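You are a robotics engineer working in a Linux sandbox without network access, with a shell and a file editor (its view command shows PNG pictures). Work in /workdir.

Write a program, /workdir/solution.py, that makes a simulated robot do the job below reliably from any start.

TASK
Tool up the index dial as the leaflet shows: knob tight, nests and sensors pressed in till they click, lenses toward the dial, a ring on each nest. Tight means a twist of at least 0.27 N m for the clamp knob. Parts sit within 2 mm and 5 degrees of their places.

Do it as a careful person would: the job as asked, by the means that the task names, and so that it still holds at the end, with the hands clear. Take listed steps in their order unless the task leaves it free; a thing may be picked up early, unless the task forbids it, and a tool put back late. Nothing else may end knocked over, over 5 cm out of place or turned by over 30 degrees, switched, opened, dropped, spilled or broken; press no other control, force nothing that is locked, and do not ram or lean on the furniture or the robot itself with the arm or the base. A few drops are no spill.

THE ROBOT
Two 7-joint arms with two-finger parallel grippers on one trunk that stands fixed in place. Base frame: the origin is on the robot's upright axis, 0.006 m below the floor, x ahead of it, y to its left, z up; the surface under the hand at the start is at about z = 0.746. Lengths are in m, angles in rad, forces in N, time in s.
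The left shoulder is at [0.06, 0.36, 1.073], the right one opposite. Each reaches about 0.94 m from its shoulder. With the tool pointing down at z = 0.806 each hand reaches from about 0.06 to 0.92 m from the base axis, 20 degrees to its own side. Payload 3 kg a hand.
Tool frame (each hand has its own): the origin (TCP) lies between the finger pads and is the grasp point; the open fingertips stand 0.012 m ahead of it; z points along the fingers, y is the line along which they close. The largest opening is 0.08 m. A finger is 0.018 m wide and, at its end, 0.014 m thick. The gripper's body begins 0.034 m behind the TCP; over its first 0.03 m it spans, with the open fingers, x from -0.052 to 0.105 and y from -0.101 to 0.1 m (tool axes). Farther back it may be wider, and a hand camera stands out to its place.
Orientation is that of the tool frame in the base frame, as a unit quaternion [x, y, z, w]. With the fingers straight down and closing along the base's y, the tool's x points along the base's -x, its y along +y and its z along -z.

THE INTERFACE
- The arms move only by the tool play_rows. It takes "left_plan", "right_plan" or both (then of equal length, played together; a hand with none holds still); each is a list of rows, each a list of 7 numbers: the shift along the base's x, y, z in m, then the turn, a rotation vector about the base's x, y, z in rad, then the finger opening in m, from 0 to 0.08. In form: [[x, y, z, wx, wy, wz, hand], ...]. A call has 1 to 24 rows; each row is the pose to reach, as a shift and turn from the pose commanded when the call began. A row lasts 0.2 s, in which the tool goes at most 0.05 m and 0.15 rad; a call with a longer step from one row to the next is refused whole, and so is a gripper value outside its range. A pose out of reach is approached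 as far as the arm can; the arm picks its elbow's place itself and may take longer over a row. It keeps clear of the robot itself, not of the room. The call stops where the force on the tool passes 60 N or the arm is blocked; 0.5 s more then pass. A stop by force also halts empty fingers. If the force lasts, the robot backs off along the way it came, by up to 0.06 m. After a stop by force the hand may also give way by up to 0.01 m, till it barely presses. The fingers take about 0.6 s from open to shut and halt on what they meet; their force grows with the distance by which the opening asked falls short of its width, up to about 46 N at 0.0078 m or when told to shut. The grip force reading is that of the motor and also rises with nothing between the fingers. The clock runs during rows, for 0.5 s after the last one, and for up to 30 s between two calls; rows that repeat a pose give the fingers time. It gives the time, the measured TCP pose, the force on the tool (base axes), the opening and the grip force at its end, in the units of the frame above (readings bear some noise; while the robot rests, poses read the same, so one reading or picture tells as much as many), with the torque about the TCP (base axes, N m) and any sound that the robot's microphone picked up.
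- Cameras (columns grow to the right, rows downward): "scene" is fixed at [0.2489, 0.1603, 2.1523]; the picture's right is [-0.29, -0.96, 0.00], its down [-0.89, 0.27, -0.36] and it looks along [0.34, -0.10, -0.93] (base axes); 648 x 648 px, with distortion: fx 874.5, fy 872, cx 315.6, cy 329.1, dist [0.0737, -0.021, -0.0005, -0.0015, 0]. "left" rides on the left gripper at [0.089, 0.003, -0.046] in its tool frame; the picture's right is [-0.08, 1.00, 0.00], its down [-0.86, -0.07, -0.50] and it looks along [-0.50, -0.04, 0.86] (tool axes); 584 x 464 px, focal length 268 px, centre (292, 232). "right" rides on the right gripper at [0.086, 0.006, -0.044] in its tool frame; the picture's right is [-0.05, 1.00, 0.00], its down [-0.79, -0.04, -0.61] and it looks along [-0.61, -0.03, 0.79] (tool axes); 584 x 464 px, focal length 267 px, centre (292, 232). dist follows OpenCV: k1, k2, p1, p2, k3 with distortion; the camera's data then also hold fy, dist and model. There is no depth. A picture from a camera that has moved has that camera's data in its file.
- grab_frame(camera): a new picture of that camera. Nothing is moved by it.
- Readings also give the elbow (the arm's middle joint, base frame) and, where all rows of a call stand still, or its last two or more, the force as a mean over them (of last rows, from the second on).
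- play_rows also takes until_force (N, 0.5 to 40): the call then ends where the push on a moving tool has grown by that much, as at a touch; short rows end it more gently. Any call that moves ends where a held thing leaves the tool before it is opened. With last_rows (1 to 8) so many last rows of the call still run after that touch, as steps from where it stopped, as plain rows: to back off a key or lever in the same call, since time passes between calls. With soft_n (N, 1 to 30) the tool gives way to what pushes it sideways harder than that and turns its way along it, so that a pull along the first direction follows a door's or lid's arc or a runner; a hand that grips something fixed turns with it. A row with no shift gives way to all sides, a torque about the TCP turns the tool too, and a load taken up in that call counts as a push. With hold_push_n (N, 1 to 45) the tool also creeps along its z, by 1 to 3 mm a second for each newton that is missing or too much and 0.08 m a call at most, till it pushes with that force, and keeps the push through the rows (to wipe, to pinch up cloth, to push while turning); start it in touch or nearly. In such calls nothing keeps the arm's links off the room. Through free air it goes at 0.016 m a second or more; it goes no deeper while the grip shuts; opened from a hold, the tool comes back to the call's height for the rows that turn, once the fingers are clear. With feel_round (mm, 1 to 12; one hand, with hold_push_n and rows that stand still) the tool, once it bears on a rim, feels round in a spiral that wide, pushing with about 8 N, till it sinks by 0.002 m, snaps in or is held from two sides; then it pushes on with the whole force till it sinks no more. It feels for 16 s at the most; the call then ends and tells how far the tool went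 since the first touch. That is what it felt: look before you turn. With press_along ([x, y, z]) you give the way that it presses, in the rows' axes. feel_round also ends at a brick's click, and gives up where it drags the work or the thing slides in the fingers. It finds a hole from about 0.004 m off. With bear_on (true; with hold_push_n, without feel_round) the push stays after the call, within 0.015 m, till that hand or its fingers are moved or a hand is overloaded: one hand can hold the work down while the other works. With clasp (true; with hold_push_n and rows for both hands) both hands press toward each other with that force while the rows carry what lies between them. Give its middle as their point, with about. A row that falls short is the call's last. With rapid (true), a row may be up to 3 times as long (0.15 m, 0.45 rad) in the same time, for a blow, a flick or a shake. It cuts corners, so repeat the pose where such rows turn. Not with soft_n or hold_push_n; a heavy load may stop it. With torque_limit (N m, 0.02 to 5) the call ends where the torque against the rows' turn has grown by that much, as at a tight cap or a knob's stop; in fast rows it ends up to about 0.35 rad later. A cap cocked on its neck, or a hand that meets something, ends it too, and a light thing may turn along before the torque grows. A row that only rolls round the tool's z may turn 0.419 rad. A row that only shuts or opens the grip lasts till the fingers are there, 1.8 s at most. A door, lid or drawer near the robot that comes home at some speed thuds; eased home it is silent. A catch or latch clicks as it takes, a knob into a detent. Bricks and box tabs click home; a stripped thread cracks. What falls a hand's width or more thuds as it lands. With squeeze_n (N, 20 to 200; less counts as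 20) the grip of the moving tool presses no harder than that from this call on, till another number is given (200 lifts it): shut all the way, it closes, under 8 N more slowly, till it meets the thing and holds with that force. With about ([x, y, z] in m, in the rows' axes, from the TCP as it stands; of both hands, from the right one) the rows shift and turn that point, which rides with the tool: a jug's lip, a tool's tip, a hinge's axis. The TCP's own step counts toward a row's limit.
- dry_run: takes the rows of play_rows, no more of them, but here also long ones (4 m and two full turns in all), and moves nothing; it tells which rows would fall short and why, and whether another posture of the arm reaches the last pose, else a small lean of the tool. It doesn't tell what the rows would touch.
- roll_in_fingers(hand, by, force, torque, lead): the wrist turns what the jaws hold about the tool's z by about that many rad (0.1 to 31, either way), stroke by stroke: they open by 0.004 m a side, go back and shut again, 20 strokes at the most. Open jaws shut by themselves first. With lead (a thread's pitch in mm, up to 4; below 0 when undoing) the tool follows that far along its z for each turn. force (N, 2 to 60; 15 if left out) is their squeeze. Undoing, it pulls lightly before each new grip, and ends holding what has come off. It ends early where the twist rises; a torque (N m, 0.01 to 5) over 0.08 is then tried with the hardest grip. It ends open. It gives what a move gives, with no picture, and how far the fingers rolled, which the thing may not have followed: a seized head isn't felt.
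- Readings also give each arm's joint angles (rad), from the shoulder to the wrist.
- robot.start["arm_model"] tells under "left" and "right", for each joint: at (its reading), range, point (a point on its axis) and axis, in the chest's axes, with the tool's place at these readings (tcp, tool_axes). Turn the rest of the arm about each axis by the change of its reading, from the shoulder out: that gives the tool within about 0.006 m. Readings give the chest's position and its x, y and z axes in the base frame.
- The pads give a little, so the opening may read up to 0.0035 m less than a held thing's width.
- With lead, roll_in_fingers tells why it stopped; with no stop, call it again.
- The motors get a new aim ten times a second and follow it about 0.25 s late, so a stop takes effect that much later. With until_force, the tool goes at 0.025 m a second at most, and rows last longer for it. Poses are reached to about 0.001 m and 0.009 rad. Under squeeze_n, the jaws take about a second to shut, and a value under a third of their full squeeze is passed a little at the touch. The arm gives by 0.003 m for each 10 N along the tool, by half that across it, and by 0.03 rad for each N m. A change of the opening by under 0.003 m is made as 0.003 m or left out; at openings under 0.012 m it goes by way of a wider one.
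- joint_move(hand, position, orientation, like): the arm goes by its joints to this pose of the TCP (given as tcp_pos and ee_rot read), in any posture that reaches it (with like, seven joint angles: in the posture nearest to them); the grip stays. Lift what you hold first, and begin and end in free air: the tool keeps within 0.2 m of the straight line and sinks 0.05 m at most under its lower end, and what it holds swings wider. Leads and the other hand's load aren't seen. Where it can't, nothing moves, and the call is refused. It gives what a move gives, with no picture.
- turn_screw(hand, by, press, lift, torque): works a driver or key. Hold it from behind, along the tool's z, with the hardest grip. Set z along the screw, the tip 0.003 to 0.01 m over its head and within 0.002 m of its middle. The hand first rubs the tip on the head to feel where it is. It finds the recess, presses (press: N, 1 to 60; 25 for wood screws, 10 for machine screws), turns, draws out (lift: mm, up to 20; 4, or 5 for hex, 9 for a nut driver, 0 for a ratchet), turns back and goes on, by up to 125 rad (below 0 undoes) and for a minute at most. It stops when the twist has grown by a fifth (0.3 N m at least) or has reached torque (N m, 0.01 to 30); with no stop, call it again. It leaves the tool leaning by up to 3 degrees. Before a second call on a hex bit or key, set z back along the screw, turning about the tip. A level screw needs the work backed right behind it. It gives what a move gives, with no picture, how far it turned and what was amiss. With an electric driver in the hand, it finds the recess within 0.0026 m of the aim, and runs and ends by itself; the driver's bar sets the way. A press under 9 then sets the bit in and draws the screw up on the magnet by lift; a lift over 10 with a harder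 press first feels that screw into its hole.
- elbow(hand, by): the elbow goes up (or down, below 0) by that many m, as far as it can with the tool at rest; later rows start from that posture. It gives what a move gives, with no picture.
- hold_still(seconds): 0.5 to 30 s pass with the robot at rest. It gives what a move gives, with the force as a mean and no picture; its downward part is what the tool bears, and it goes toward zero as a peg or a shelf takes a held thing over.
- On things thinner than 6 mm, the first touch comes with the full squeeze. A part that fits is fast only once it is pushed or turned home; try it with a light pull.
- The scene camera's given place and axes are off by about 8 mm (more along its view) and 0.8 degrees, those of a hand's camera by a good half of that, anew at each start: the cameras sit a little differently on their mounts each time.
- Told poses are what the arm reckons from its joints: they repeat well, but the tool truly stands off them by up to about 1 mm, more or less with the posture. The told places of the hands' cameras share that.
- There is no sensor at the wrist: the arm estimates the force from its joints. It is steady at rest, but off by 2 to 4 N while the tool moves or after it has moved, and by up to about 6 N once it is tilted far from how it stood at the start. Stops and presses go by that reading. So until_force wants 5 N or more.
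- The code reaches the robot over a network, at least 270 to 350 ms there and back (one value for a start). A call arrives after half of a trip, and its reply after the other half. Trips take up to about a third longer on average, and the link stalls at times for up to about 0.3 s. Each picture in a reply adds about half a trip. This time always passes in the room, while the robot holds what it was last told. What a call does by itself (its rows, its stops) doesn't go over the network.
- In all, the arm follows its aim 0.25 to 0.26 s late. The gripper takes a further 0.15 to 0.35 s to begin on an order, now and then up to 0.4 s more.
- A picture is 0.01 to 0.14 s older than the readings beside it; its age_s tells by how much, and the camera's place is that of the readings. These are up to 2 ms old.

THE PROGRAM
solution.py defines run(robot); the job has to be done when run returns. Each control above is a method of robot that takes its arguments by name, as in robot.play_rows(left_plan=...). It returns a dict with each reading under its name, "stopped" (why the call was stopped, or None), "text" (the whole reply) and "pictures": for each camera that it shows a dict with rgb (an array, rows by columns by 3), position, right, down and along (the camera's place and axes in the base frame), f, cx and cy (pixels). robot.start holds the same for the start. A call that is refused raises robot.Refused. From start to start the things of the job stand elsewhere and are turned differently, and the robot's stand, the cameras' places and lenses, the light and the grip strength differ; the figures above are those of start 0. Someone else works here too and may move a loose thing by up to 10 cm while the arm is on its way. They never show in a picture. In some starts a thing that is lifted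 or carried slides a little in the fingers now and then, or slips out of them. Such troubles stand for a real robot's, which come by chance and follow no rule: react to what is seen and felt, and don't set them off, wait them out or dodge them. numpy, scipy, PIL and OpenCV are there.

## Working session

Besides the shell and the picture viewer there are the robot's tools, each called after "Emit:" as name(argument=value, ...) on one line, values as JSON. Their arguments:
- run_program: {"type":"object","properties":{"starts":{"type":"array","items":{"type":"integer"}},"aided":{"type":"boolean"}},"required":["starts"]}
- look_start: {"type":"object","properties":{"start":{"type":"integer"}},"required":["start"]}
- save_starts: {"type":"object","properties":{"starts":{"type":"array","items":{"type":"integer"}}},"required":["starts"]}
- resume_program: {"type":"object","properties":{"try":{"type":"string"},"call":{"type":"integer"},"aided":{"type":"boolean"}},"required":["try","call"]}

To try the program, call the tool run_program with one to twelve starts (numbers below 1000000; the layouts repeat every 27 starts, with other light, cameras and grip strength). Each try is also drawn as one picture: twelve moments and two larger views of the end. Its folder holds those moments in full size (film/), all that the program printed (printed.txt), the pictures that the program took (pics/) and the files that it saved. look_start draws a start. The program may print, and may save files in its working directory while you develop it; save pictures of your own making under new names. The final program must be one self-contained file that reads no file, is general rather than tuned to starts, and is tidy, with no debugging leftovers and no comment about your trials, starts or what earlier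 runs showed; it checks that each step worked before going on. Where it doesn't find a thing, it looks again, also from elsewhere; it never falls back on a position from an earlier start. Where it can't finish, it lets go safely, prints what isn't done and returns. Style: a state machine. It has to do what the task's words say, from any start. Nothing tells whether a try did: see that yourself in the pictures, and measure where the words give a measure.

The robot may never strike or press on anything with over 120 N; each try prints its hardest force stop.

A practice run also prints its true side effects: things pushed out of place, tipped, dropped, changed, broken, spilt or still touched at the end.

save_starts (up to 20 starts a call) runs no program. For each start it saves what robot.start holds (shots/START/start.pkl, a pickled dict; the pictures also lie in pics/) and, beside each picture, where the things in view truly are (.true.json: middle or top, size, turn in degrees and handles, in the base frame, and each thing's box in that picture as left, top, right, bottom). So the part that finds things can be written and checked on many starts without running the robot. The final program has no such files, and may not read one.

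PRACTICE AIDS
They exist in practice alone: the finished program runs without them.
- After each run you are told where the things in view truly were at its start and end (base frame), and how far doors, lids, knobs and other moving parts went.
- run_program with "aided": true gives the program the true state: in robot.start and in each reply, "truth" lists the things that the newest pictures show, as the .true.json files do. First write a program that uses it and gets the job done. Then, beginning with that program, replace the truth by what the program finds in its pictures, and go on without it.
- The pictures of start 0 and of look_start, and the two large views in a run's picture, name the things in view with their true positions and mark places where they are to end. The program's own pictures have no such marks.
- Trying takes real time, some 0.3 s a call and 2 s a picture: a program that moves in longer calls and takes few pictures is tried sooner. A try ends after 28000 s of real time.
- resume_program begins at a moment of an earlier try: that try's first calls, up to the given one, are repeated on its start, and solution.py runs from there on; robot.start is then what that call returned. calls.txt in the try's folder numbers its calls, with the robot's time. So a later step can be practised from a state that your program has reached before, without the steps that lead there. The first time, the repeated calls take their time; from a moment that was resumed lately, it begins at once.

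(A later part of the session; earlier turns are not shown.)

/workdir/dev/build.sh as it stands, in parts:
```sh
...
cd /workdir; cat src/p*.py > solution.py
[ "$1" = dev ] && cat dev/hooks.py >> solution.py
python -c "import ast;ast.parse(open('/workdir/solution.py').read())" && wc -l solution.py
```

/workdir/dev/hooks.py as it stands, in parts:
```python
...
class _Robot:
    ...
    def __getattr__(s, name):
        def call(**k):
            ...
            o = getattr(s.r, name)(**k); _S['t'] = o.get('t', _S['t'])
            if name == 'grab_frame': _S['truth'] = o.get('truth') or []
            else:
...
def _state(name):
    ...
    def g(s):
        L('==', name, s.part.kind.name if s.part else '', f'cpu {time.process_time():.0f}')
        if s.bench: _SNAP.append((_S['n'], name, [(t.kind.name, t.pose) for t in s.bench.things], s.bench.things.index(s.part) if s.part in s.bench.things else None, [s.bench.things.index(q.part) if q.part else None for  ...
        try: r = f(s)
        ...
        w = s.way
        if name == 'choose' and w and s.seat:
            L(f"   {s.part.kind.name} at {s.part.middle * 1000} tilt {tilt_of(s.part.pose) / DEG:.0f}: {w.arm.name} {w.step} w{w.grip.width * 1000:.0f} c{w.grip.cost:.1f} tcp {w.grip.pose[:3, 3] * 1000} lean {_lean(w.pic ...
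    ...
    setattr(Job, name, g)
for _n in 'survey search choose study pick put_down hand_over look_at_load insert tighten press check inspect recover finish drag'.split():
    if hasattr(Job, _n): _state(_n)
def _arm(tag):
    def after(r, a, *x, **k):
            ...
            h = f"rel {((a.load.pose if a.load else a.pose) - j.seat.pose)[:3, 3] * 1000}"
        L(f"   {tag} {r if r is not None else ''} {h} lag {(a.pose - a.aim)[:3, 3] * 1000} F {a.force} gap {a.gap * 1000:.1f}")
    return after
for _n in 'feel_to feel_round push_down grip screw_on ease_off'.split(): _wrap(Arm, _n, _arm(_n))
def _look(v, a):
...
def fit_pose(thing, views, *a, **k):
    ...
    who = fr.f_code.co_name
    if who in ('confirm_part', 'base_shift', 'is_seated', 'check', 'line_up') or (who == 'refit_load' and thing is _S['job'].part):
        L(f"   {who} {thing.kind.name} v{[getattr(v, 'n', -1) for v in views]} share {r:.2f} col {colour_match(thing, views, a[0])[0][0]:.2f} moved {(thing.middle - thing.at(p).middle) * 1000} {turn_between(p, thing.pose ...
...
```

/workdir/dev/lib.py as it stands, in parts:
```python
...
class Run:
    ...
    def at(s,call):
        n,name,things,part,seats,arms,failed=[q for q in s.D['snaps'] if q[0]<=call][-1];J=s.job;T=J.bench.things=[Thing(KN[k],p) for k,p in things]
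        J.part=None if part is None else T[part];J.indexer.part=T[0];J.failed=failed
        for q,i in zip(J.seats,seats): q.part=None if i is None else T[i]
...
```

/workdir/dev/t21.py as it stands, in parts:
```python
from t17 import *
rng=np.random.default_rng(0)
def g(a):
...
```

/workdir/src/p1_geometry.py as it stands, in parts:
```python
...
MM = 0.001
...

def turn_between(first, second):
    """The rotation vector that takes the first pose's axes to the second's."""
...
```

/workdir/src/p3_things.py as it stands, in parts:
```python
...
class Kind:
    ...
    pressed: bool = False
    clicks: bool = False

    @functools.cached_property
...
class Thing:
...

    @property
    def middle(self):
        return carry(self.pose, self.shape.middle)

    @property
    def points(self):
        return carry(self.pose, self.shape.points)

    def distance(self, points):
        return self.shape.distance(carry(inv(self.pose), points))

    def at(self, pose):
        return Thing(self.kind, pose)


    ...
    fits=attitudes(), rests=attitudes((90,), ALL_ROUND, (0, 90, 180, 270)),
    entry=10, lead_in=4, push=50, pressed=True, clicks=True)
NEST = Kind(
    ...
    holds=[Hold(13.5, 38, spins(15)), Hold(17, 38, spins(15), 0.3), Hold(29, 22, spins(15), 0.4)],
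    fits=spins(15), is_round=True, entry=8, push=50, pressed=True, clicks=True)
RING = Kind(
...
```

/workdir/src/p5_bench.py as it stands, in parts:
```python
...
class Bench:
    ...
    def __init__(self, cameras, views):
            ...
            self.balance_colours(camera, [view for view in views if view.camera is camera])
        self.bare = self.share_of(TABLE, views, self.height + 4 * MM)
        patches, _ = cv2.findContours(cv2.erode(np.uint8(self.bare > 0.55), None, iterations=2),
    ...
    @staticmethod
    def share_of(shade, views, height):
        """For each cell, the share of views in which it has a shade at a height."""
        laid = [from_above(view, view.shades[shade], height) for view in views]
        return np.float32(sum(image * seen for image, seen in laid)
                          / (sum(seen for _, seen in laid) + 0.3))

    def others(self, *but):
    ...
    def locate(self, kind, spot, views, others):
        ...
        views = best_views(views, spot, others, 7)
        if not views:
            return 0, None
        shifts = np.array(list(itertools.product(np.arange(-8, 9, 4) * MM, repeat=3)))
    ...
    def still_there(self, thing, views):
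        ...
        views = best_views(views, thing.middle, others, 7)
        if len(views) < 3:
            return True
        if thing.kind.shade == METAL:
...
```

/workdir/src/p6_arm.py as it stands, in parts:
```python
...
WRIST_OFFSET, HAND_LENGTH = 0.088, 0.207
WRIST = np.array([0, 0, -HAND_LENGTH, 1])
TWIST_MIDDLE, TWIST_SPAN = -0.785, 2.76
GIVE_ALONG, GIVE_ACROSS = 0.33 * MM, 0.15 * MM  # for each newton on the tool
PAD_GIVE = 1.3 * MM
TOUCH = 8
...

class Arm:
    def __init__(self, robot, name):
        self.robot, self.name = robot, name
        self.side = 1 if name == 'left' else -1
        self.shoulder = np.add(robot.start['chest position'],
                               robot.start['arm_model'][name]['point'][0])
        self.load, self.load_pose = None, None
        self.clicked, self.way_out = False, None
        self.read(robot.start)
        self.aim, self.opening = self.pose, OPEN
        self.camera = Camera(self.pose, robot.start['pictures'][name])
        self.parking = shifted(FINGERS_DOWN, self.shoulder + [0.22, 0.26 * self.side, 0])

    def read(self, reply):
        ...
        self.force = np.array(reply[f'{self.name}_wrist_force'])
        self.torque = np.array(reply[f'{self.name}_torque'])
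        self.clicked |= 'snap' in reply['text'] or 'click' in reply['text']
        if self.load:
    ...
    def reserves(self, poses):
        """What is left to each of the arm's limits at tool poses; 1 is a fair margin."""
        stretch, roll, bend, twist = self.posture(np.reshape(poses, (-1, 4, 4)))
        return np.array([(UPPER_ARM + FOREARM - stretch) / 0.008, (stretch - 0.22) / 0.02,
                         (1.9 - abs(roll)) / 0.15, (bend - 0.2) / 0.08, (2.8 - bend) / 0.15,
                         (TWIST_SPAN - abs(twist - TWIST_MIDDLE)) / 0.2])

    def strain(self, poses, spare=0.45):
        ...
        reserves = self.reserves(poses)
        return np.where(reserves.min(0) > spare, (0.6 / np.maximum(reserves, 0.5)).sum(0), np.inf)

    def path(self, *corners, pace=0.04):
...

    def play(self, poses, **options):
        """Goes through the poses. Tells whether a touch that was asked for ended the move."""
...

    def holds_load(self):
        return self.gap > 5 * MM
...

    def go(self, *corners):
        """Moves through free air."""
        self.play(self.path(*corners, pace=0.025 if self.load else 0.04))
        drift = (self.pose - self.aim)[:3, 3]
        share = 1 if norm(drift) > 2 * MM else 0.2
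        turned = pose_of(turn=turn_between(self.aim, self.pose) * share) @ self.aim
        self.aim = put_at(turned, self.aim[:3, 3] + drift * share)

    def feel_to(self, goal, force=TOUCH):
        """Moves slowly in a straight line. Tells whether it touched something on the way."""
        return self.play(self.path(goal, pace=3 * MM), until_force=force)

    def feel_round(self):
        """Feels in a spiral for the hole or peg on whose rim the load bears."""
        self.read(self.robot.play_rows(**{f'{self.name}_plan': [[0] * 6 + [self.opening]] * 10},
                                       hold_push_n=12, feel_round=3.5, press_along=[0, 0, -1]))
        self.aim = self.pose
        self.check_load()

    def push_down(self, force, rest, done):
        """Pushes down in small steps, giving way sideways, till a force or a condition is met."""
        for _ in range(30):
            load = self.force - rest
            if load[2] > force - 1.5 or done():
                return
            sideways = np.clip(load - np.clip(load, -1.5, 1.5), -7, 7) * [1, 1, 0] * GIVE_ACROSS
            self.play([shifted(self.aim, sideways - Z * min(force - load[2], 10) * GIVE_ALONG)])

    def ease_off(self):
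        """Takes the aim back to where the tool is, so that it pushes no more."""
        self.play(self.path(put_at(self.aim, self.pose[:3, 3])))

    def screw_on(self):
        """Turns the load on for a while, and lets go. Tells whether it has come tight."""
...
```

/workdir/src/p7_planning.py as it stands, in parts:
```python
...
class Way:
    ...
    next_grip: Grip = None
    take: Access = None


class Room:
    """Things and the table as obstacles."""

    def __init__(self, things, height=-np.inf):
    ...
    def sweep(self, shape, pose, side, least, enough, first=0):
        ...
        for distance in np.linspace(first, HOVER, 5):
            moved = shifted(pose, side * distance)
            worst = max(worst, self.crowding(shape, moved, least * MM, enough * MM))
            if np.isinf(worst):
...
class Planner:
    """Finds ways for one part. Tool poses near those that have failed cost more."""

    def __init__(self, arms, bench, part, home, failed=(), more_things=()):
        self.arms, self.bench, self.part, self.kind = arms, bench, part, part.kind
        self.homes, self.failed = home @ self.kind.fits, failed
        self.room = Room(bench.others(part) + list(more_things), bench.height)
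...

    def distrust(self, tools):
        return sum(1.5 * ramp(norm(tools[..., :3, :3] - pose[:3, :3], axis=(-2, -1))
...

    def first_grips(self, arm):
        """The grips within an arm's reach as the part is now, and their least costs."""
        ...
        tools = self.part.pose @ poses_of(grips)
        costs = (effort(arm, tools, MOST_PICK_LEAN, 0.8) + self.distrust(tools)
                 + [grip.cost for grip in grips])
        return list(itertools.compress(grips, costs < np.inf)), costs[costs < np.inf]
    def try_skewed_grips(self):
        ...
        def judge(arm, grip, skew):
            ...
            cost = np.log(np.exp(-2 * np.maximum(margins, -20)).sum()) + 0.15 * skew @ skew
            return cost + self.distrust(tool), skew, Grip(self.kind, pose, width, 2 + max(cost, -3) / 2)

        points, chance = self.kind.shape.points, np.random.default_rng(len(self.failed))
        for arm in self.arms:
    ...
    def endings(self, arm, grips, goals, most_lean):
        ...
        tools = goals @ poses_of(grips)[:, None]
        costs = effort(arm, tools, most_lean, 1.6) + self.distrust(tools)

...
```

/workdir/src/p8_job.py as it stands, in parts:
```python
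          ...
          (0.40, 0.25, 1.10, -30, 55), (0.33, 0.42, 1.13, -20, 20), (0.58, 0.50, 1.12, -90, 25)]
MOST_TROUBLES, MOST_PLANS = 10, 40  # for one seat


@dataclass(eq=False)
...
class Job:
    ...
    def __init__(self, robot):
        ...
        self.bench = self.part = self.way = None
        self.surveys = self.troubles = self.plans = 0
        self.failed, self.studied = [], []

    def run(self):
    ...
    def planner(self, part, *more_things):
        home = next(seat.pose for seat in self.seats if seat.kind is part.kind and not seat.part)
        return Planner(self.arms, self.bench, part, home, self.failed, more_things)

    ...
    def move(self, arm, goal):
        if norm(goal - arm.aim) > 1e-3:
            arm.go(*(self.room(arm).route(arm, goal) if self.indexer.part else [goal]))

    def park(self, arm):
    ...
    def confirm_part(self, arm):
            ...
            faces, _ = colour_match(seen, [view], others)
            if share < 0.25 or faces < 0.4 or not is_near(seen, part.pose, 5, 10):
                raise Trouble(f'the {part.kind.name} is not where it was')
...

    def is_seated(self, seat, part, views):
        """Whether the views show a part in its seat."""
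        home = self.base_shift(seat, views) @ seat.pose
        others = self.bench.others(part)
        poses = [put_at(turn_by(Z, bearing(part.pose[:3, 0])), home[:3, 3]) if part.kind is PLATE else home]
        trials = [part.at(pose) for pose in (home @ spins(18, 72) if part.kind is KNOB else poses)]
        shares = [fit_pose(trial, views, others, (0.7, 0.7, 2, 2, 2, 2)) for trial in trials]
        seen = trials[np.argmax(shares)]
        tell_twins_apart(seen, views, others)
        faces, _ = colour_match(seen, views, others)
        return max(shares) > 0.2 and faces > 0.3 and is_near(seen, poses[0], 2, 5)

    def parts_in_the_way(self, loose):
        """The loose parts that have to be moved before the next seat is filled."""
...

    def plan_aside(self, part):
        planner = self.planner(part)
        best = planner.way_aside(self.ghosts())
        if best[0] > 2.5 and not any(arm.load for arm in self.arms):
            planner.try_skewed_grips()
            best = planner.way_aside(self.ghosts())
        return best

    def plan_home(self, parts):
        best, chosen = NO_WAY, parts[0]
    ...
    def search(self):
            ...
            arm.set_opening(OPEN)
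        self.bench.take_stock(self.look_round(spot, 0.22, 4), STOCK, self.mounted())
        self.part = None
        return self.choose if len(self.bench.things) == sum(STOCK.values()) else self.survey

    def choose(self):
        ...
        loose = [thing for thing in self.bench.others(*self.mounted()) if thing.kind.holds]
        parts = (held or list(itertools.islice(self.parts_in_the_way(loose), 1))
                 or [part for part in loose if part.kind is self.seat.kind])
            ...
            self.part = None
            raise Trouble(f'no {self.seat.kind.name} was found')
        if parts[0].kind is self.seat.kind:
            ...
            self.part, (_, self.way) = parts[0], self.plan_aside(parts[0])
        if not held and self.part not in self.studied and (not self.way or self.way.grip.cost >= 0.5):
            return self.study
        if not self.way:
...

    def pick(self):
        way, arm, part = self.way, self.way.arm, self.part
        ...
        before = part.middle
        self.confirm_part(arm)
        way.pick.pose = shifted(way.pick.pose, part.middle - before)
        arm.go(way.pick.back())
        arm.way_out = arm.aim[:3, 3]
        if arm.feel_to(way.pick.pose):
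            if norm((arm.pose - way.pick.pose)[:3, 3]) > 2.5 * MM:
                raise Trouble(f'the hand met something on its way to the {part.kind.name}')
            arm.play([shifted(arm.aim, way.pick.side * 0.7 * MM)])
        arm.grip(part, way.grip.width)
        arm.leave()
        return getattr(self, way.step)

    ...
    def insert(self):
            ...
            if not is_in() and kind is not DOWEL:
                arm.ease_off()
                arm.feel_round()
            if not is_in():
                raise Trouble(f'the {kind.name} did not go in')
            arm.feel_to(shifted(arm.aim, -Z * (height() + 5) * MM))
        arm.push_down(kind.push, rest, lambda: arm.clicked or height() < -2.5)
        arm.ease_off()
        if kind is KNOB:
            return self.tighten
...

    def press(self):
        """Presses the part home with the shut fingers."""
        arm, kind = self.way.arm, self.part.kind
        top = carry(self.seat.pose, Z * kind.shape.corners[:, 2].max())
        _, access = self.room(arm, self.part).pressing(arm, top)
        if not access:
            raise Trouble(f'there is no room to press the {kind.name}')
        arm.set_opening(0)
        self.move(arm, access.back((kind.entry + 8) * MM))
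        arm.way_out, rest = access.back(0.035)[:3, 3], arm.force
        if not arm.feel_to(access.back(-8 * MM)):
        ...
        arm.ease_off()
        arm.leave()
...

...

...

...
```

View /workdir/pics/m.png

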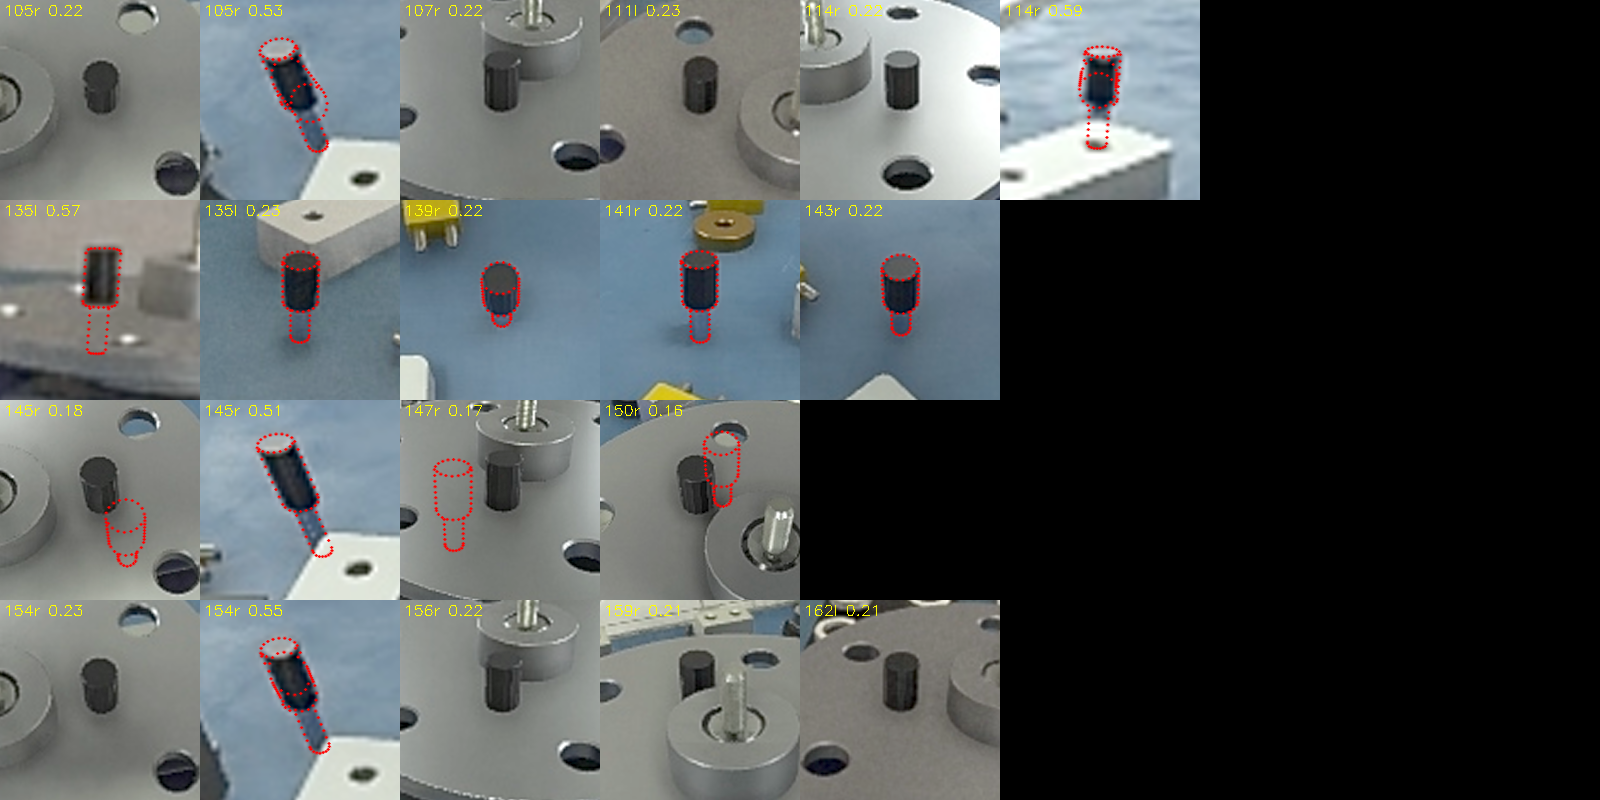

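```bash
cd /workdir && cat > dev/ed.py <<'E'
def sub(path, *pairs):
    s = open('/workdir/' + path).read()
    for a, b in zip(pairs[::2], pairs[1::2]):
        assert s.count(a) == 1, (path, s.count(a), a)
        s = s.replace(a, b)
    open('/workdir/' + path, 'w').write(s)
def between(path, a, b, new):
    s = open('/workdir/' + path).read()
    assert s.count(a) == 1, (path, s.count(a), a)
    i = s.index(a); j = s.index(b, i + 1)
    open('/workdir/' + path, 'w').write(s[:i] + new + s[j:])
E
cd dev && python - <<'E'
from ed import *
f='src/p6_arm.py'
sub(f,'''GIVE_ALONG, GIVE_ACROSS = 0.33 * MM, 0.15 * MM  # for each newton on the tool
''','''GIVE_ALONG, GIVE_ACROSS = 0.31 * MM, 0.21 * MM  # of the tool, for each N
JOINT_GIVE = 0.00043  # rad for each N m
''',
'''        self.shoulder = np.add(robot.start['chest position'],
                               robot.start['arm_model'][name]['point'][0])
        self.load, self.load_pose = None, None
        self.clicked, self.way_out = False, None
''','''        self.model = {key: np.array(value) for key, value in robot.start['arm_model'][name].items()}
        self.shoulder = self.model['point'][0] + robot.start['chest position']
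        self.load, self.load_pose = None, None
        self.clicked, self.way_out, self.failed = False, None, []
''',
'[0.22, 0.26 * self.side, 0]','[0.16, 0.26 * self.side, 0.03]',
'''        self.torque = np.array(reply[f'{self.name}_torque'])
''','''        self.joints = np.array(reply[f'{self.name}_joint angles'])
''',
'''        stretch, roll, bend, twist = self.posture(np.reshape(poses, (-1, 4, 4)))
''','''        poses = np.reshape(poses, (-1, 4, 4))
        stretch, roll, bend, twist = self.posture(poses)
        to_other = np.min([norm((poses @ point)[:, :2] - self.shoulder[:2] * [1, -1], axis=1)
                           for point in (WRIST, PALM_MIDDLE)], axis=0)
''',
'''                         (TWIST_SPAN - abs(twist - TWIST_MIDDLE)) / 0.2])
''','''                         (TWIST_SPAN - abs(twist - TWIST_MIDDLE)) / 0.2, (to_other - 0.3) / 0.02])

    def distrust(self, poses):
        """The cost of tool poses for being like those that have failed."""
        return sum(1.5 * ramp(norm(poses[..., :3, :3] - pose[:3, :3], axis=(-2, -1))
                              + 12 * norm(poses[..., :2, 3] - pose[:2, 3], axis=-1), 1.2, 0.3)
                   for pose in self.failed)
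''',
'''        return np.where(reserves.min(0) > spare, (0.6 / np.maximum(reserves, 0.5)).sum(0), np.inf)
''','''        costs = (0.6 / np.maximum(reserves, 0.5)).sum(0) + self.distrust(np.array(poses))
        return np.where(reserves.min(0) > spare, costs, np.inf)

    def give(self, force):
        """The shift and the turn by which the tool gives way to a force."""
        frame, lines, along = np.eye(4), [], self.pose[:3, 2]
        angles = self.joints - self.model['at']
        for point, axis, angle in zip(self.model['point'], self.model['axis'], angles):
            lines.append((carry(frame, point), frame[:3, :3] @ axis))
            frame = frame @ pose_of(point, axis * angle) @ pose_of(-point)
        points, axes = np.transpose(lines, (1, 0, 2))
        levers = np.cross(axes, carry(frame, self.model['tcp']) - points)
        bends = JOINT_GIVE * levers @ force
        own = GIVE_ACROSS * force + (GIVE_ALONG - GIVE_ACROSS) * (along @ force) * along
        return own + bends @ levers, bends @ axes
''',
'WRIST = np.array([0, 0, -HAND_LENGTH, 1])','WRIST, PALM_MIDDLE = np.array([[0, 0, -HAND_LENGTH, 1], [0, 0, -0.07, 1]])')
between(f,'    def play(self','    def holds_load','''    def play(self, poses, may_touch=False, **options):
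        """Goes through the poses. Tells whether a touch ended the move."""
        for first in range(0, len(poses), 20):
            batch = poses[first:first + 20]
            rows = np.array([[*(pose - self.aim)[:3, 3], *turn_between(self.aim, pose), self.opening]
                             for pose in batch])
            reply = self.robot.play_rows(**{f'{self.name}_plan': rows.tolist()}, **options)
            self.read(reply)
            start, self.aim, stop = self.aim, batch[-1], reply['stopped'] or ''
            if 'as was asked' in stop:
                way = unit((self.aim - start)[:3, 3])
                self.aim = shifted(self.aim, way * (way @ (self.pose - self.aim)[:3, 3]))
            elif stop or 'out of reach' in reply['text']:
                self.aim = self.pose
            self.check_load()
            if may_touch and ('as was asked' in stop or 'passed its limit' in stop):
                return True
            if stop:
                raise Trouble(f'the {self.name} arm was {stop}')
            if norm((self.aim - batch[-1]) * [1, 1, 1, 8]) > 0.04:
                raise OutOfReach(f'a pose is out of the reach of the {self.name} arm')
        return False

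''')
between(f,'    def go(self','    def feel_round','''    def go(self, *corners):
        """Moves through free air. Where the arm can't go on, it goes back a little."""
        poses = [self.aim, *self.path(*corners, pace=0.025 if self.load else 0.04)]
        try:
            self.play(poses[1:])
        except OutOfReach:
            reached = norm(np.array(poses) - self.pose, axis=(1, 2)).argmin()
            self.play(self.path(*poses[reached::-1][:4]))
            raise
        self.follow_drift()

    def follow_drift(self):
        """Keeps the aim in step with the readings while nothing bears on the tool."""
        drift = (self.pose - self.aim)[:3, 3]
        share = 1 if norm(drift) > 2 * MM else 0.2
        self.aim = moved(self.aim, drift * share, turn_between(self.aim, self.pose) * share)

    def raise_elbow(self):
        """Brings the elbow back up where it has swung out to a side."""
        if abs(self.joints[2]) > 0.35:
            self.read(self.robot.elbow(hand=self.name, by=0.2))
            self.follow_drift()
            self.check_load()

    def feel_to(self, goal, force=TOUCH, pace=3 * MM):
        """Moves slowly in a straight line. Tells whether it touched something on the way."""
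        return self.play(self.path(goal, pace=pace), may_touch=True, until_force=force)

''')
between(f,'    def push_down(self','    def screw_on','''    def push_down(self, force, rest, done):
        """Pushes straight down, ever harder, till a force or a condition is met; then eases off."""
        slack = self.aim
        for _ in range(30):
            load = self.force - rest
            sideways = np.clip(load - np.clip(load, -1.5, 1.5), -5, 5) * [1, 1, 0] * GIVE_ALONG
            slack = shifted(slack, sideways + Z * (self.pose - slack)[2, 3])
            if load[2] > force - 2.5 or done():
                break
            push = -Z * min(force + 1, max(load[2], 0) + 9)
            self.play(self.path(moved(slack, *self.give(push)), pace=2.5 * MM), may_touch=True)
        self.play(self.path(slack), may_touch=True)

''')
sub(f,'''class Arm:
''','''class OutOfReach(Trouble):
    """An arm's joints, or the other arm, kept it from a pose."""


class Arm:
''')
sub('src/p1_geometry.py','''def turn_between(''','''def moved(pose, shift, turn):
    """A pose that is shifted, and turned about its own origin."""
    return put_at(pose_of(turn=turn) @ pose, pose[:3, 3] + shift)


def turn_between(''')
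f='src/p7_planning.py'
sub(f,'''            moved = shifted(pose, side * distance)
            worst = max(worst, self.crowding(shape, moved, least * MM, enough * MM))''','''            out = shifted(pose, side * distance)
            worst = max(worst, self.crowding(shape, out, least * MM, enough * MM))''',
'''one part. Tool poses near those that have failed cost more."""''','''one part."""''',
'home, failed=(), more_things=()','home, more_things=()',
'self.homes, self.failed = home @ self.kind.fits, failed','self.homes = home @ self.kind.fits',
'''        costs = (effort(arm, tools, MOST_PICK_LEAN, 0.8) + self.distrust(tools)
                 + [grip.cost for grip in grips])''','''        costs = effort(arm, tools, MOST_PICK_LEAN, 0.8) + [grip.cost for grip in grips]''',
'cost + self.distrust(tool)','cost + arm.distrust(tool)',
'np.random.default_rng(len(self.failed))','np.random.default_rng(0)',
'effort(arm, tools, most_lean, 1.6) + self.distrust(tools)','effort(arm, tools, most_lean, 1.6)')
between(f,'    def distrust(self','    def first_grips','')
f='src/p5_bench.py'
sub(f,'''        """For each cell, the share of views in which it has a shade at a height."""
        laid = [from_above(view, view.shades[shade], height) for view in views]
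        return np.float32(sum(image * seen for image, seen in laid)
                          / (sum(seen for _, seen in laid) + 0.3))
''','''        """For each cell that enough views show, the share in which it has a shade at a height."""
        laid = [from_above(view, view.shades[shade], height) for view in views]
        count = sum(seen for _, seen in laid)
        return np.float32(sum(image * seen for image, seen in laid) / (count + 0.3) * (count >= enough))
''','def share_of(shade, views, height):','def share_of(shade, views, height, enough=3):',
'self.height + 4 * MM)','self.height + 4 * MM, enough=1)',
'''        if not views:
            return 0, None''','''        if len(views) < 3:
            return 0, None''')

f='src/p8_job.py'
sub(f,'''        self.surveys = self.troubles = self.plans = 0
        self.failed, self.studied = [], []
''','''        self.surveys = self.troubles = self.plans = self.resumptions = 0
        self.studied = []
''','home, self.failed, more_things','home, more_things',
'''        if norm(goal - arm.aim) > 1e-3:
            arm.go(*(self.room(arm).route(arm, goal) if self.indexer.part else [goal]))
''','''        """Takes an arm round the obstacles; the goal counts as failed till it is reached."""
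        if norm(goal - arm.aim) > 1e-3:
            arm.raise_elbow()
            arm.failed.append(goal)
            arm.go(*(self.room(arm).route(arm, goal) if self.indexer.part else [goal]))
            arm.failed.pop()
''',
'if share < 0.25 or faces < 0.4 or not','if share < 0.3 - 0.1 * faces or not',
'''    @property
    def pose(self):
        frame = self.base.part.pose if self.base.part else self.base.pose
        return frame @ pose_of(np.array(self.place) * MM)
''','''    @property
    def pose(self):
        frame = self.base.part.pose if self.base.part else self.base.pose
        return frame @ pose_of(np.array(self.place) * MM)

    def pose_for(self, part):
        """The seat's pose, the way round that is nearest to a part's."""
        return min(self.pose @ self.kind.fits, key=lambda pose: norm(pose - part.pose))

    def has_begun(self, part):
        """Whether a part stands in the seat, if only part of the way."""
        height = np.clip((part.pose - self.pose)[2, 3], 0, (self.kind.entry - 1.5) * MM)
        return part.kind is self.kind and is_near(part, shifted(self.pose_for(part), Z * height), 3, 8)
''')
between(f,'    def is_seated(self','    def parts_in_the_way','''    def is_seated(self, seat, part, views):
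        """Whether the views show a part in its seat, rather than above it or not at all."""
        home = self.base_shift(seat, views) @ seat.pose_for(part)
        others = self.bench.others(part)
        lifts, turns = (0, 4, 8), spins(18, 72) if part.kind is KNOB else attitudes()
        trials = [part.at(shifted(home @ turn, Z * lift * MM)) for lift in lifts for turn in turns]
        shares = np.array([fit_pose(trial, views, others, (0.7, 0.7, 1, 2, 2, 2)) for trial in trials])
        seen = trials[np.argmax(shares * np.repeat((1, 0.9, 0.9), len(turns)))]
        tell_twins_apart(seen, views, others)
        faces, _ = colour_match(seen, views, others)
        return shares.max() > 0.35 - 0.15 * faces and faces > 0.15 and is_near(seen, home, 2, 5)

''')
between(f,'    def plan_aside(self','    def plan_home','''    def plan_aside(self, part):
        planner = self.planner(part)
        best = planner.way_aside(self.ghosts())
        if best[0] > 2.5 and not any(arm.load for arm in self.arms):
            planner.try_skewed_grips()
            best = planner.way_aside(self.ghosts())
        return best

''')
sub(f,'''        self.bench.take_stock(self.look_round(spot, 0.22, 4), STOCK, self.mounted())
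''','''        far = [thing for thing in self.bench.things if norm(thing.middle - spot) > 0.17]
        self.bench.take_stock(self.look_round(spot, 0.22, 4), STOCK, self.mounted() + far)
''',
'''        parts = (held or list(''','''        self.part = next(filter(self.seat.has_begun, loose), None)
        if self.part and not held and self.resumptions < 2:
            return self.resume
        parts = (held or list(''',
'''            self.part = None
            raise Trouble(f'no {''','''            raise Trouble(f'no {''',
'''        if not held and self.part not in self.studied and (not self.way or self.way.grip.cost >= 0.5):
''','''        if not held and self.part not in self.studied and (not self.way or self.way.is_tight()):
''',
'''    def pick(self):''','''    def resume(self):
        """Goes on with a part that stands in its seat already."""
        self.resumptions += 1
        if self.part.kind is not KNOB:
            return self.press if self.part.kind.pressed else self.check
        planner, best = self.planner(self.part), NO_WAY
        for arm in self.arms:
            best = planner.carry_to(arm, self.part.pose[None], KNOB.most_lean, 'tighten', 0, best)
        _, self.way = best
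        return self.pick if self.way else self.choose

    def pick(self):''',
'''        arm.grip(part, way.grip.width)
        arm.leave()
        return getattr''','''        self.confirm_part(arm)
        arm.grip(part, way.grip.width)
        if way.step != 'tighten':
            if arm.feel_to(way.pick.back(0.02), STUCK, 4 * MM):
                arm.let_go(way.pick.opening)
                raise Trouble(f'the {part.kind.name} is stuck')
            arm.leave()
        return getattr''',
'''MOST_TROUBLES, MOST_PLANS = 10, 40  # for one seat
''','''MOST_TROUBLES, MOST_PLANS = 10, 40  # for one seat
STUCK = 35  # the pull in N at which a part is left where it is
''',
'''                arm.ease_off()
                arm.feel_round()''','''                arm.feel_round()''',
'''            arm.feel_to(shifted(arm.aim, -Z * (height() + 5) * MM))
''','',
'''height() < -2.5)
        arm.ease_off()
''','''height() < -2.5)
        self.resumptions = 0
''',
'''                self.failed.append(arm.aim)
                if not arm.load and arm.opening == 0 and arm.gap > 2 * MM:
                    arm.ease_off()
''','''                arm.failed.append(arm.aim)
                if not arm.load and arm.opening == 0 and arm.gap > 2 * MM:
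''')
between(f,'    def press(self','    def recover(self','''    def press(self):
        """Presses the part home with the shut fingers."""
        kind = self.part.kind
        top = carry(self.seat.pose, Z * kind.shape.corners[:, 2].max())
        options = {arm: self.room(arm, self.part).pressing(arm, top) for arm in self.arms}
        arm = min(self.arms, key=lambda arm: options[arm][0] + 3 * norm(arm.aim[:3, 3] - top))
        _, access = options[arm]
        if not access:
            raise Trouble(f'there is no room to press the {kind.name}')
        self.park(self.other[arm])
        arm.set_opening(0)
        self.move(arm, access.back((kind.entry + 5) * MM))
        arm.way_out, arm.clicked, rest = access.back(0.035)[:3, 3], False, arm.force
        if not arm.feel_to(access.back(-8 * MM), pace=1.5 * MM):
            raise Trouble(f'the {kind.name} was not felt')
        arm.push_down(PRESS, rest, lambda: arm.clicked)
        if not arm.clicked and abs((arm.pose - access.pose)[2, 3]) > 1.8 * MM:
            raise Trouble(f'the {kind.name} did not go home')
        arm.leave()
        return self.check

    def check(self):
        """Looks whether the part sits right; only then does its step count as done."""
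        seat, part = self.seat, self.part
        views = [arm.look() for arm in self.arms if norm(arm.aim[:3, 3] - part.middle) < 0.1]
        if part.kind is PLATE or not views or not self.is_seated(seat, part, views):
            views = self.look_round(part.middle, 0.19, 3 - len(views), part, views)
            if not self.is_seated(seat, part, views):
                raise Trouble(f'the {part.kind.name} does not sit right')
        home = seat.pose_for(part)
        if part.kind is PLATE:
            fit_pose(part, views, self.bench.others(part), (2, 2, 2, 1, 1, 3))
            turn = turn_between(home, part.pose)[2]
            if abs(turn) > 1.2 * DEG:
                raise Trouble('the dowel holes do not line up')
            home = home @ turn_by(Z, turn)
        seat.part, part.pose = part, home
        self.part, self.troubles, self.plans, self.resumptions = None, 0, 0, 0
        for arm in self.arms:
            arm.failed.clear()
        return self.choose

    def inspect(self):
        """Looks whether the rings, which alone lie loose, are all still on their nests."""
        views = self.look_round(self.seats[0].part.middle + Z * 0.03, 0.22, 4)
        for seat in self.seats:
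            if seat.kind is RING and not self.is_seated(seat, seat.part, views):
                self.part, seat.part = seat.part, None
                raise Trouble('a ring has left its place')
        return self.finish

''')
sub(f,'''STUCK = 35  # the pull in N at which a part is left where it is
''','''PRESS, STUCK = 50, 35  # in N: the push that takes any part home, the pull that frees none
''')
sub('src/p3_things.py','entry=10, lead_in=4, push=50, pressed=True, clicks=True','entry=10, lead_in=4, push=45, pressed=True',
'entry=8, push=50, pressed=True, clicks=True','entry=8, push=45, pressed=True','''    clicks: bool = False
''','')
sub('dev/hooks.py','list(s.failed)','[list(a.failed) for a in s.arms]',' screw_on ease_off',' screw_on',
"""            if name == 'grab_frame': _S['truth']""","""            if name == 'elbow': L('   elbow', k['hand'], _S.get('q' + k['hand']), np.array(o[k['hand'] + '_joint angles']))
            for n in ('left', 'right'):
                if n + '_joint angles' in o: _S['q' + n] = np.array(o[n + '_joint angles'])
                if n + '_plan' in k and sys._getframe(2).f_code.co_name == 'push_down': _S.setdefault('push', []).append('%.1f(%.0f,%.0f,%.0f)' % ((o[n + '_tcp_pos'][2] * 1000) % 100, *o[n + '_wrist_force']))
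            if name == 'elbow': pass
            elif name == 'grab_frame': _S['truth']""",
"""gap {a.gap * 1000:.1f}")""","""gap {a.gap * 1000:.1f}", *_S.pop('push', []))""",
'study pick','study resume pick',"if name == 'choose' and w and s.seat:","if name == 'choose' and w and s.seat and r.__name__ not in ('resume', 'finish'):",
"if who in ('confirm_part', 'base_shift', 'is_seated', 'check', 'line_up')","if who in ('confirm_part', 'base_shift', 'is_seated', 'check')")
sub('dev/lib.py','J.failed=failed','')
E
cd /workdir; grep -n "failed\|ease_off\|clicks\|torque" src/*.py | cut -c1-140; cat dev/t13.py dev/t17.py
```

```text
src/p6_arm.py:29:        self.clicked, self.way_out, self.failed = False, None, []
src/p6_arm.py:79:        """The cost of tool poses for being like those that have failed."""
src/p6_arm.py:82:                   for pose in self.failed)
src/p6_arm.py:204:        reply = self.robot.roll_in_fingers(hand=self.name, by=31, force=20, torque=TIGHT, lead=PITCH)
src/p6_arm.py:208:        return 'rose to the torque' in (reply['stopped'] or '')
src/p8_job.py:104:        """Takes an arm round the obstacles; the goal counts as failed till it is reached."""
src/p8_job.py:107:            arm.failed.append(goal)
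src/p8_job.py:109:            arm.failed.pop()
src/p8_job.py:453:            arm.failed.clear()
src/p8_job.py:472:                arm.failed.append(arm.aim)
from lib import *
from multiprocessing import Pool
cv2.setNumThreads(1)
def f(s):
    V,B,T=bench(s);V=[v for v in V if v.tag!='hover'];t0=time.time();r=f'{s}';ims=[]
    for k,n in((RING,6),(SENSOR,2),(WASHER,1),(KNOB,1),(NEST,6),(DOWEL,2)):
        good=[];bad=[0]
        for p in itertools.islice(B.spots(k,V),18+4*n):
            q,t=B.locate(k,p,V,B.things)
            if q>BELIEVED: B.things.append(t);good.append(q)
            else: bad.append(q)
            if len(good)==n: break
        r+=f' | {k.name[0]} {min(good+[1]):.2f} #{len(bad)-1} ({max(bad):.2f})'+'!'*(len(good)<n)
    err=[(min([norm(t.middle-a['centre']) for t in B.things if t.kind is KK[a['name']]]+[1])*1000,a['name']) for a in T if a['name'] in KK]
    for a in T:
        if a['name']=='ring sensor':
            t=min([t for t in B.things if t.kind is SENSOR],key=lambda t:norm(t.middle-a['centre']));r+=f" [{wrap(bearing(t.pose[:3,2])-(a['yaw']-90)*DEG)/DEG:.0f} {t.pose[2,0]:.1f}]"
    return r+' e %.1f %s'%max(err)+f' {time.time()-t0:.0f}s',topview(V,B.height,B.things,label=str(s)),[(t.kind.name,t.pose) for t in B.things]
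S=eval(sys.argv[1]);R=Pool(2).map(f,S,1)
for r in R: print(r[0])
sheet([r[1] for r in R],5)
if len(S)==27: pickle.dump({s:r[2] for s,r in zip(S,R)},open('../data/all.pkl','wb'))
from lib import *
from multiprocessing import Pool
import types
cv2.setNumThreads(1)
A=pickle.load(open('../data/all.pkl','rb'))
def world(s):
    V,B,T=bench(s);B.things=[Thing(KN[n],p) for n,p in A[s]]
    rb=types.SimpleNamespace(start=pickle.load(open(f'/workdir/data/s{s}.pkl','rb'))['start'])
    return B,[Arm(rb,'left'),Arm(rb,'right')]
def lean(p): return round(180-tilt_of(p)/DEG)
def txt(c,w,t0):
    if w is None: return 'NONE!'
    return f"{w.arm.name[0]}{w.step[0]}{c:.1f}({lean(w.pick.pose)},{lean(w.end.pose)},w{w.grip.width*1000:.0f}+{(w.pick.opening-w.grip.width)*1000:.0f})"+(f'[{time.time()-t0:.0f}s]' if time.time()-t0>3 else '')
def f(s):
    B,arms=world(s);I=B.things[0].pose;r=f'{s}'
    L=[(PLATE,(0,0,64))]+[(DOWEL,(*p,54)) for p in DOWEL_HOLES]+[(WASHER,(0,0,90)),(KNOB,(0,0,99.5))]+[(SENSOR,(*p,57.5)) for p in POSTS]+[(NEST,(*p,64)) for p in NEST_HOLES]+[(RING,(*p,88.5)) for p in NEST_HOLES]
    G=[Thing(k,I@pose_of(np.array(p)*MM)) for k,p in L];done=[]
    for t in B.things[6:]:
        if norm((t.middle-carry(I,X*.04))[:2])<.22:
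            home=[g.pose for g in G if g.kind is t.kind][0];t0=time.time()
            a,b=Planner(arms,B,t,home).pick_cost(),Planner(arms,B,t,home,more_things=G).pick_cost()
            if b>a+.8 or a==np.inf:
                c,w=Planner(arms,B,t,home).way_aside(G);r+=f' CLEAR {t.kind.name} {a:.1f}>{b:.1f} '+txt(c,w,t0)
                if w: t.pose=w.goal
    for g in G:
        t0=time.time();best=NO_WAY;bt=None
        for t in B.others(*done):
            if t.kind is g.kind:
                c=Planner(arms,B,t,g.pose).way_home(G,best)
                if c[0]<best[0]: best,bt=c,t
                if best[0]<3: break
        if best[0]>2.5 or time.time()-t0>3: r+=f' {g.kind.name[:2]}:'+txt(*best,t0)
        if bt: bt.pose=g.pose;done.append(bt)
    print(r,flush=True)
if __name__=='__main__': Pool(2).map(f,eval(sys.argv[1]),1)
```

```bash
cd /workdir/dev && python - <<'E'
from ed import *
sub('src/p7_planning.py','''    take: Access = None

''','''    take: Access = None

    def is_tight(self):
        return self.pick.opening < self.grip.width + 15 * MM

''')
sub('src/p8_job.py','''                raise Trouble(f'the {part.kind.name} does not sit right')''','''                self.resumptions += 1
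                raise Trouble(f'the {part.kind.name} does not sit right')''')
E
timeout 570 python t13.py "range(54,81)" | cut -c1-200
```

```text
54 | r 0.59 #0 (0.00) | s 0.35 #1 (0.06) | w 0.64 #0 (0.00) | k 0.47 #2 (0.16) | n 0.26 #1 (0.00) | d 0.50 #2 (0.05) [0 1.0] [-0 1.0] e 1.9 sample ring 15s
55 | r 0.60 #0 (0.00) | s 0.39 #1 (0.06) | w 0.66 #0 (0.00) | k 0.59 #0 (0.00) | n 0.39 #4 (0.12) | d 0.47 #1 (0.07) [23 0.0] [-1 1.0] e 1.9 sample ring 15s
56 | r 0.54 #0 (0.00) | s 0.53 #1 (0.06) | w 0.44 #0 (0.00) | k 0.55 #1 (0.14) | n 0.37 #2 (0.08) | d 0.55 #1 (0.00) [-0 1.0] [0 1.0] e 1.7 clamp knob 14s
57 | r 0.55 #0 (0.00) | s 0.41 #1 (0.06) | w 0.68 #0 (0.00) | k 0.48 #1 (0.10) | n 0.28 #16 (0.11) | d 0.60 #1 (0.00) [-0 1.0] [1 1.0] e 2.0 clamp knob 20s
58 | r 0.60 #0 (0.00) | s 0.44 #1 (0.06) | w 0.45 #0 (0.00) | k 0.59 #0 (0.00) | n 0.42 #0 (0.00) | d 0.59 #0 (0.00) [-0 1.0] [0 1.0] e 1.7 clamp knob 12s
59 | r 0.64 #0 (0.00) | s 0.53 #2 (0.07) | w 0.67 #0 (0.00) | k 0.45 #0 (0.00) | n 0.37 #0 (0.00) | d 0.48 #0 (0.00) [0 1.0] [0 1.0] e 2.2 clamp knob 13s
60 | r 0.61 #0 (0.00) | s 0.36 #0 (0.00) | w 0.37 #0 (0.00) | k 0.46 #0 (0.00) | n 0.43 #0 (0.00) | d 0.35 #2 (0.08) [-1 1.0] [-0 1.0] e 2.1 clamp knob 13s
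61 | r 0.59 #0 (0.00) | s 0.55 #1 (0.05) | w 0.52 #0 (0.00) | k 0.70 #0 (0.00) | n 0.46 #0 (0.00) | d 0.56 #8 (0.15) [-0 1.0] [0 1.0] e 1.1 sample ring 16s
62 | r 0.55 #0 (0.00) | s 0.47 #1 (0.05) | w 0.46 #0 (0.00) | k 0.56 #0 (0.00) | n 0.39 #0 (0.00) | d 0.50 #8 (0.16) [-1 1.0] [-1 1.0] e 2.0 clamp knob 16s
63 | r 0.67 #0 (0.00) | s 0.36 #1 (0.07) | w 0.58 #0 (0.00) | k 0.48 #0 (0.00) | n 0.31 #2 (0.06) | d 0.41 #1 (0.00) [1 1.0] [1 1.0] e 1.9 clamp knob 14s
64 | r 0.60 #0 (0.00) | s 0.55 #1 (0.05) | w 0.42 #0 (0.00) | k 0.57 #0 (0.00) | n 0.36 #0 (0.00) | d 0.40 #1 (0.06) [0 1.0] [0 1.0] e 2.9 clamp knob 13s
65 | r 0.56 #0 (0.00) | s 0.42 #1 (0.07) | w 0.52 #0 (0.00) | k 0.66 #0 (0.00) | n 0.33 #0 (0.00) | d 0.50 #2 (0.07) [-1 1.0] [-1 1.0] e 3.3 clamp knob 14s
66 | r 0.56 #0 (0.00) | s 0.41 #1 (0.06) | w 0.36 #0 (0.00) | k 0.42 #2 (0.16) | n 0.34 #2 (0.11) | d 0.49 #1 (0.05) [-0 0.9] [0 1.0] e 3.1 clamp knob 15s
67 | r 0.53 #0 (0.00) | s 0.42 #1 (0.06) | w 0.71 #0 (0.00) | k 0.62 #0 (0.00) | n 0.36 #18 (0.11) | d 0.61 #1 (0.00) [-0 1.0] [83 0.0] e 3.1 clamp knob 23s
68 | r 0.59 #0 (0.00) | s 0.55 #1 (0.06) | w 0.30 #0 (0.00) | k 0.55 #0 (0.00) | n 0.30 #0 (0.00) | d 0.51 #1 (0.00) [-1 1.0] [0 1.0] e 2.8 clamp knob 15s
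69 | r 0.59 #0 (0.00) | s 0.46 #1 (0.07) | w 0.47 #0 (0.00) | k 0.56 #0 (0.00) | n 0.29 #2 (0.06) | d 0.44 #1 (0.00) [1 1.0] [-0 1.0] e 2.9 clamp knob 16s
70 | r 0.53 #1 (0.00) | s 0.45 #1 (0.05) | w 0.64 #0 (0.00) | k 0.60 #0 (0.00) | n 0.42 #3 (0.13) | d 0.56 #1 (0.06) [-1 1.0] [0 1.0] e 3.4 clamp knob 17s
71 | r 0.55 #0 (0.00) | s 0.42 #1 (0.06) | w 0.49 #0 (0.00) | k 0.56 #0 (0.00) | n 0.37 #1 (0.01) | d 0.58 #1 (0.08) [0 1.0] [-179 -1.0] e 2.2 pull dowel 15s
72 | r 0.55 #0 (0.00) | s 0.41 #1 (0.06) | w 0.50 #0 (0.00) | k 0.56 #0 (0.00) | n 0.28 #8 (0.19) | d 0.46 #3 (0.09) [-2 1.0] [1 1.0] e 2.5 clamp knob 19s
73 | r 0.60 #0 (0.00) | s 0.53 #1 (0.05) | w 0.57 #0 (0.00) | k 0.67 #0 (0.00) | n 0.33 #1 (0.10) | d 0.59 #1 (0.10) [0 1.0] [-0 1.0] e 3.2 clamp knob 16s
74 | r 0.50 #0 (0.00) | s 0.45 #1 (0.06) | w 0.65 #0 (0.00) | k 0.54 #0 (0.00) | n 0.32 #0 (0.00) | d 0.47 #0 (0.00) [0 1.0] [0 1.0] e 2.1 sample ring 14s
75 | r 0.57 #0 (0.00) | s 0.49 #0 (0.00) | w 0.46 #0 (0.00) | k 0.53 #0 (0.00) | n 0.37 #0 (0.00) | d 0.50 #1 (0.07) [-0 1.0] [1 1.0] e 2.8 clamp knob 14s
76 | r 0.55 #0 (0.00) | s 0.44 #1 (0.06) | w 0.44 #0 (0.00) | k 0.50 #0 (0.00) | n 0.39 #0 (0.00) | d 0.42 #0 (0.00) [-0 1.0] [2 1.0] e 2.8 clamp knob 15s
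77 | r 0.61 #1 (0.17) | s 0.35 #1 (0.06) | w 0.53 #0 (0.00) | k 0.58 #0 (0.00) | n 0.34 #9 (0.08) | d 0.47 #1 (0.00) [0 1.0] [-2 1.0] e 3.0 clamp knob 19s
78 | r 0.63 #0 (0.00) | s 0.46 #1 (0.04) | w 0.45 #0 (0.00) | k 0.52 #0 (0.00) | n 0.37 #0 (0.00) | d 0.54 #2 (0.09) [-0 1.0] [0 1.0] e 3.4 clamp knob 16s
79 | r 0.63 #0 (0.00) | s 0.43 #1 (0.06) | w 0.57 #0 (0.00) | k 0.58 #1 (0.15) | n 0.44 #0 (0.00) | d 0.47 #2 (0.01) [-0 1.0] [-0 1.0] e 3.7 clamp knob 16s
80 | r 0.68 #0 (0.00) | s 0.46 #1 (0.06) | w 0.58 #0 (0.00) | k 0.63 #0 (0.00) | n 0.42 #0 (0.00) | d 0.49 #1 (0.05) [0 1.0] [0 1.0] e 2.0 pull dowel 15s
```

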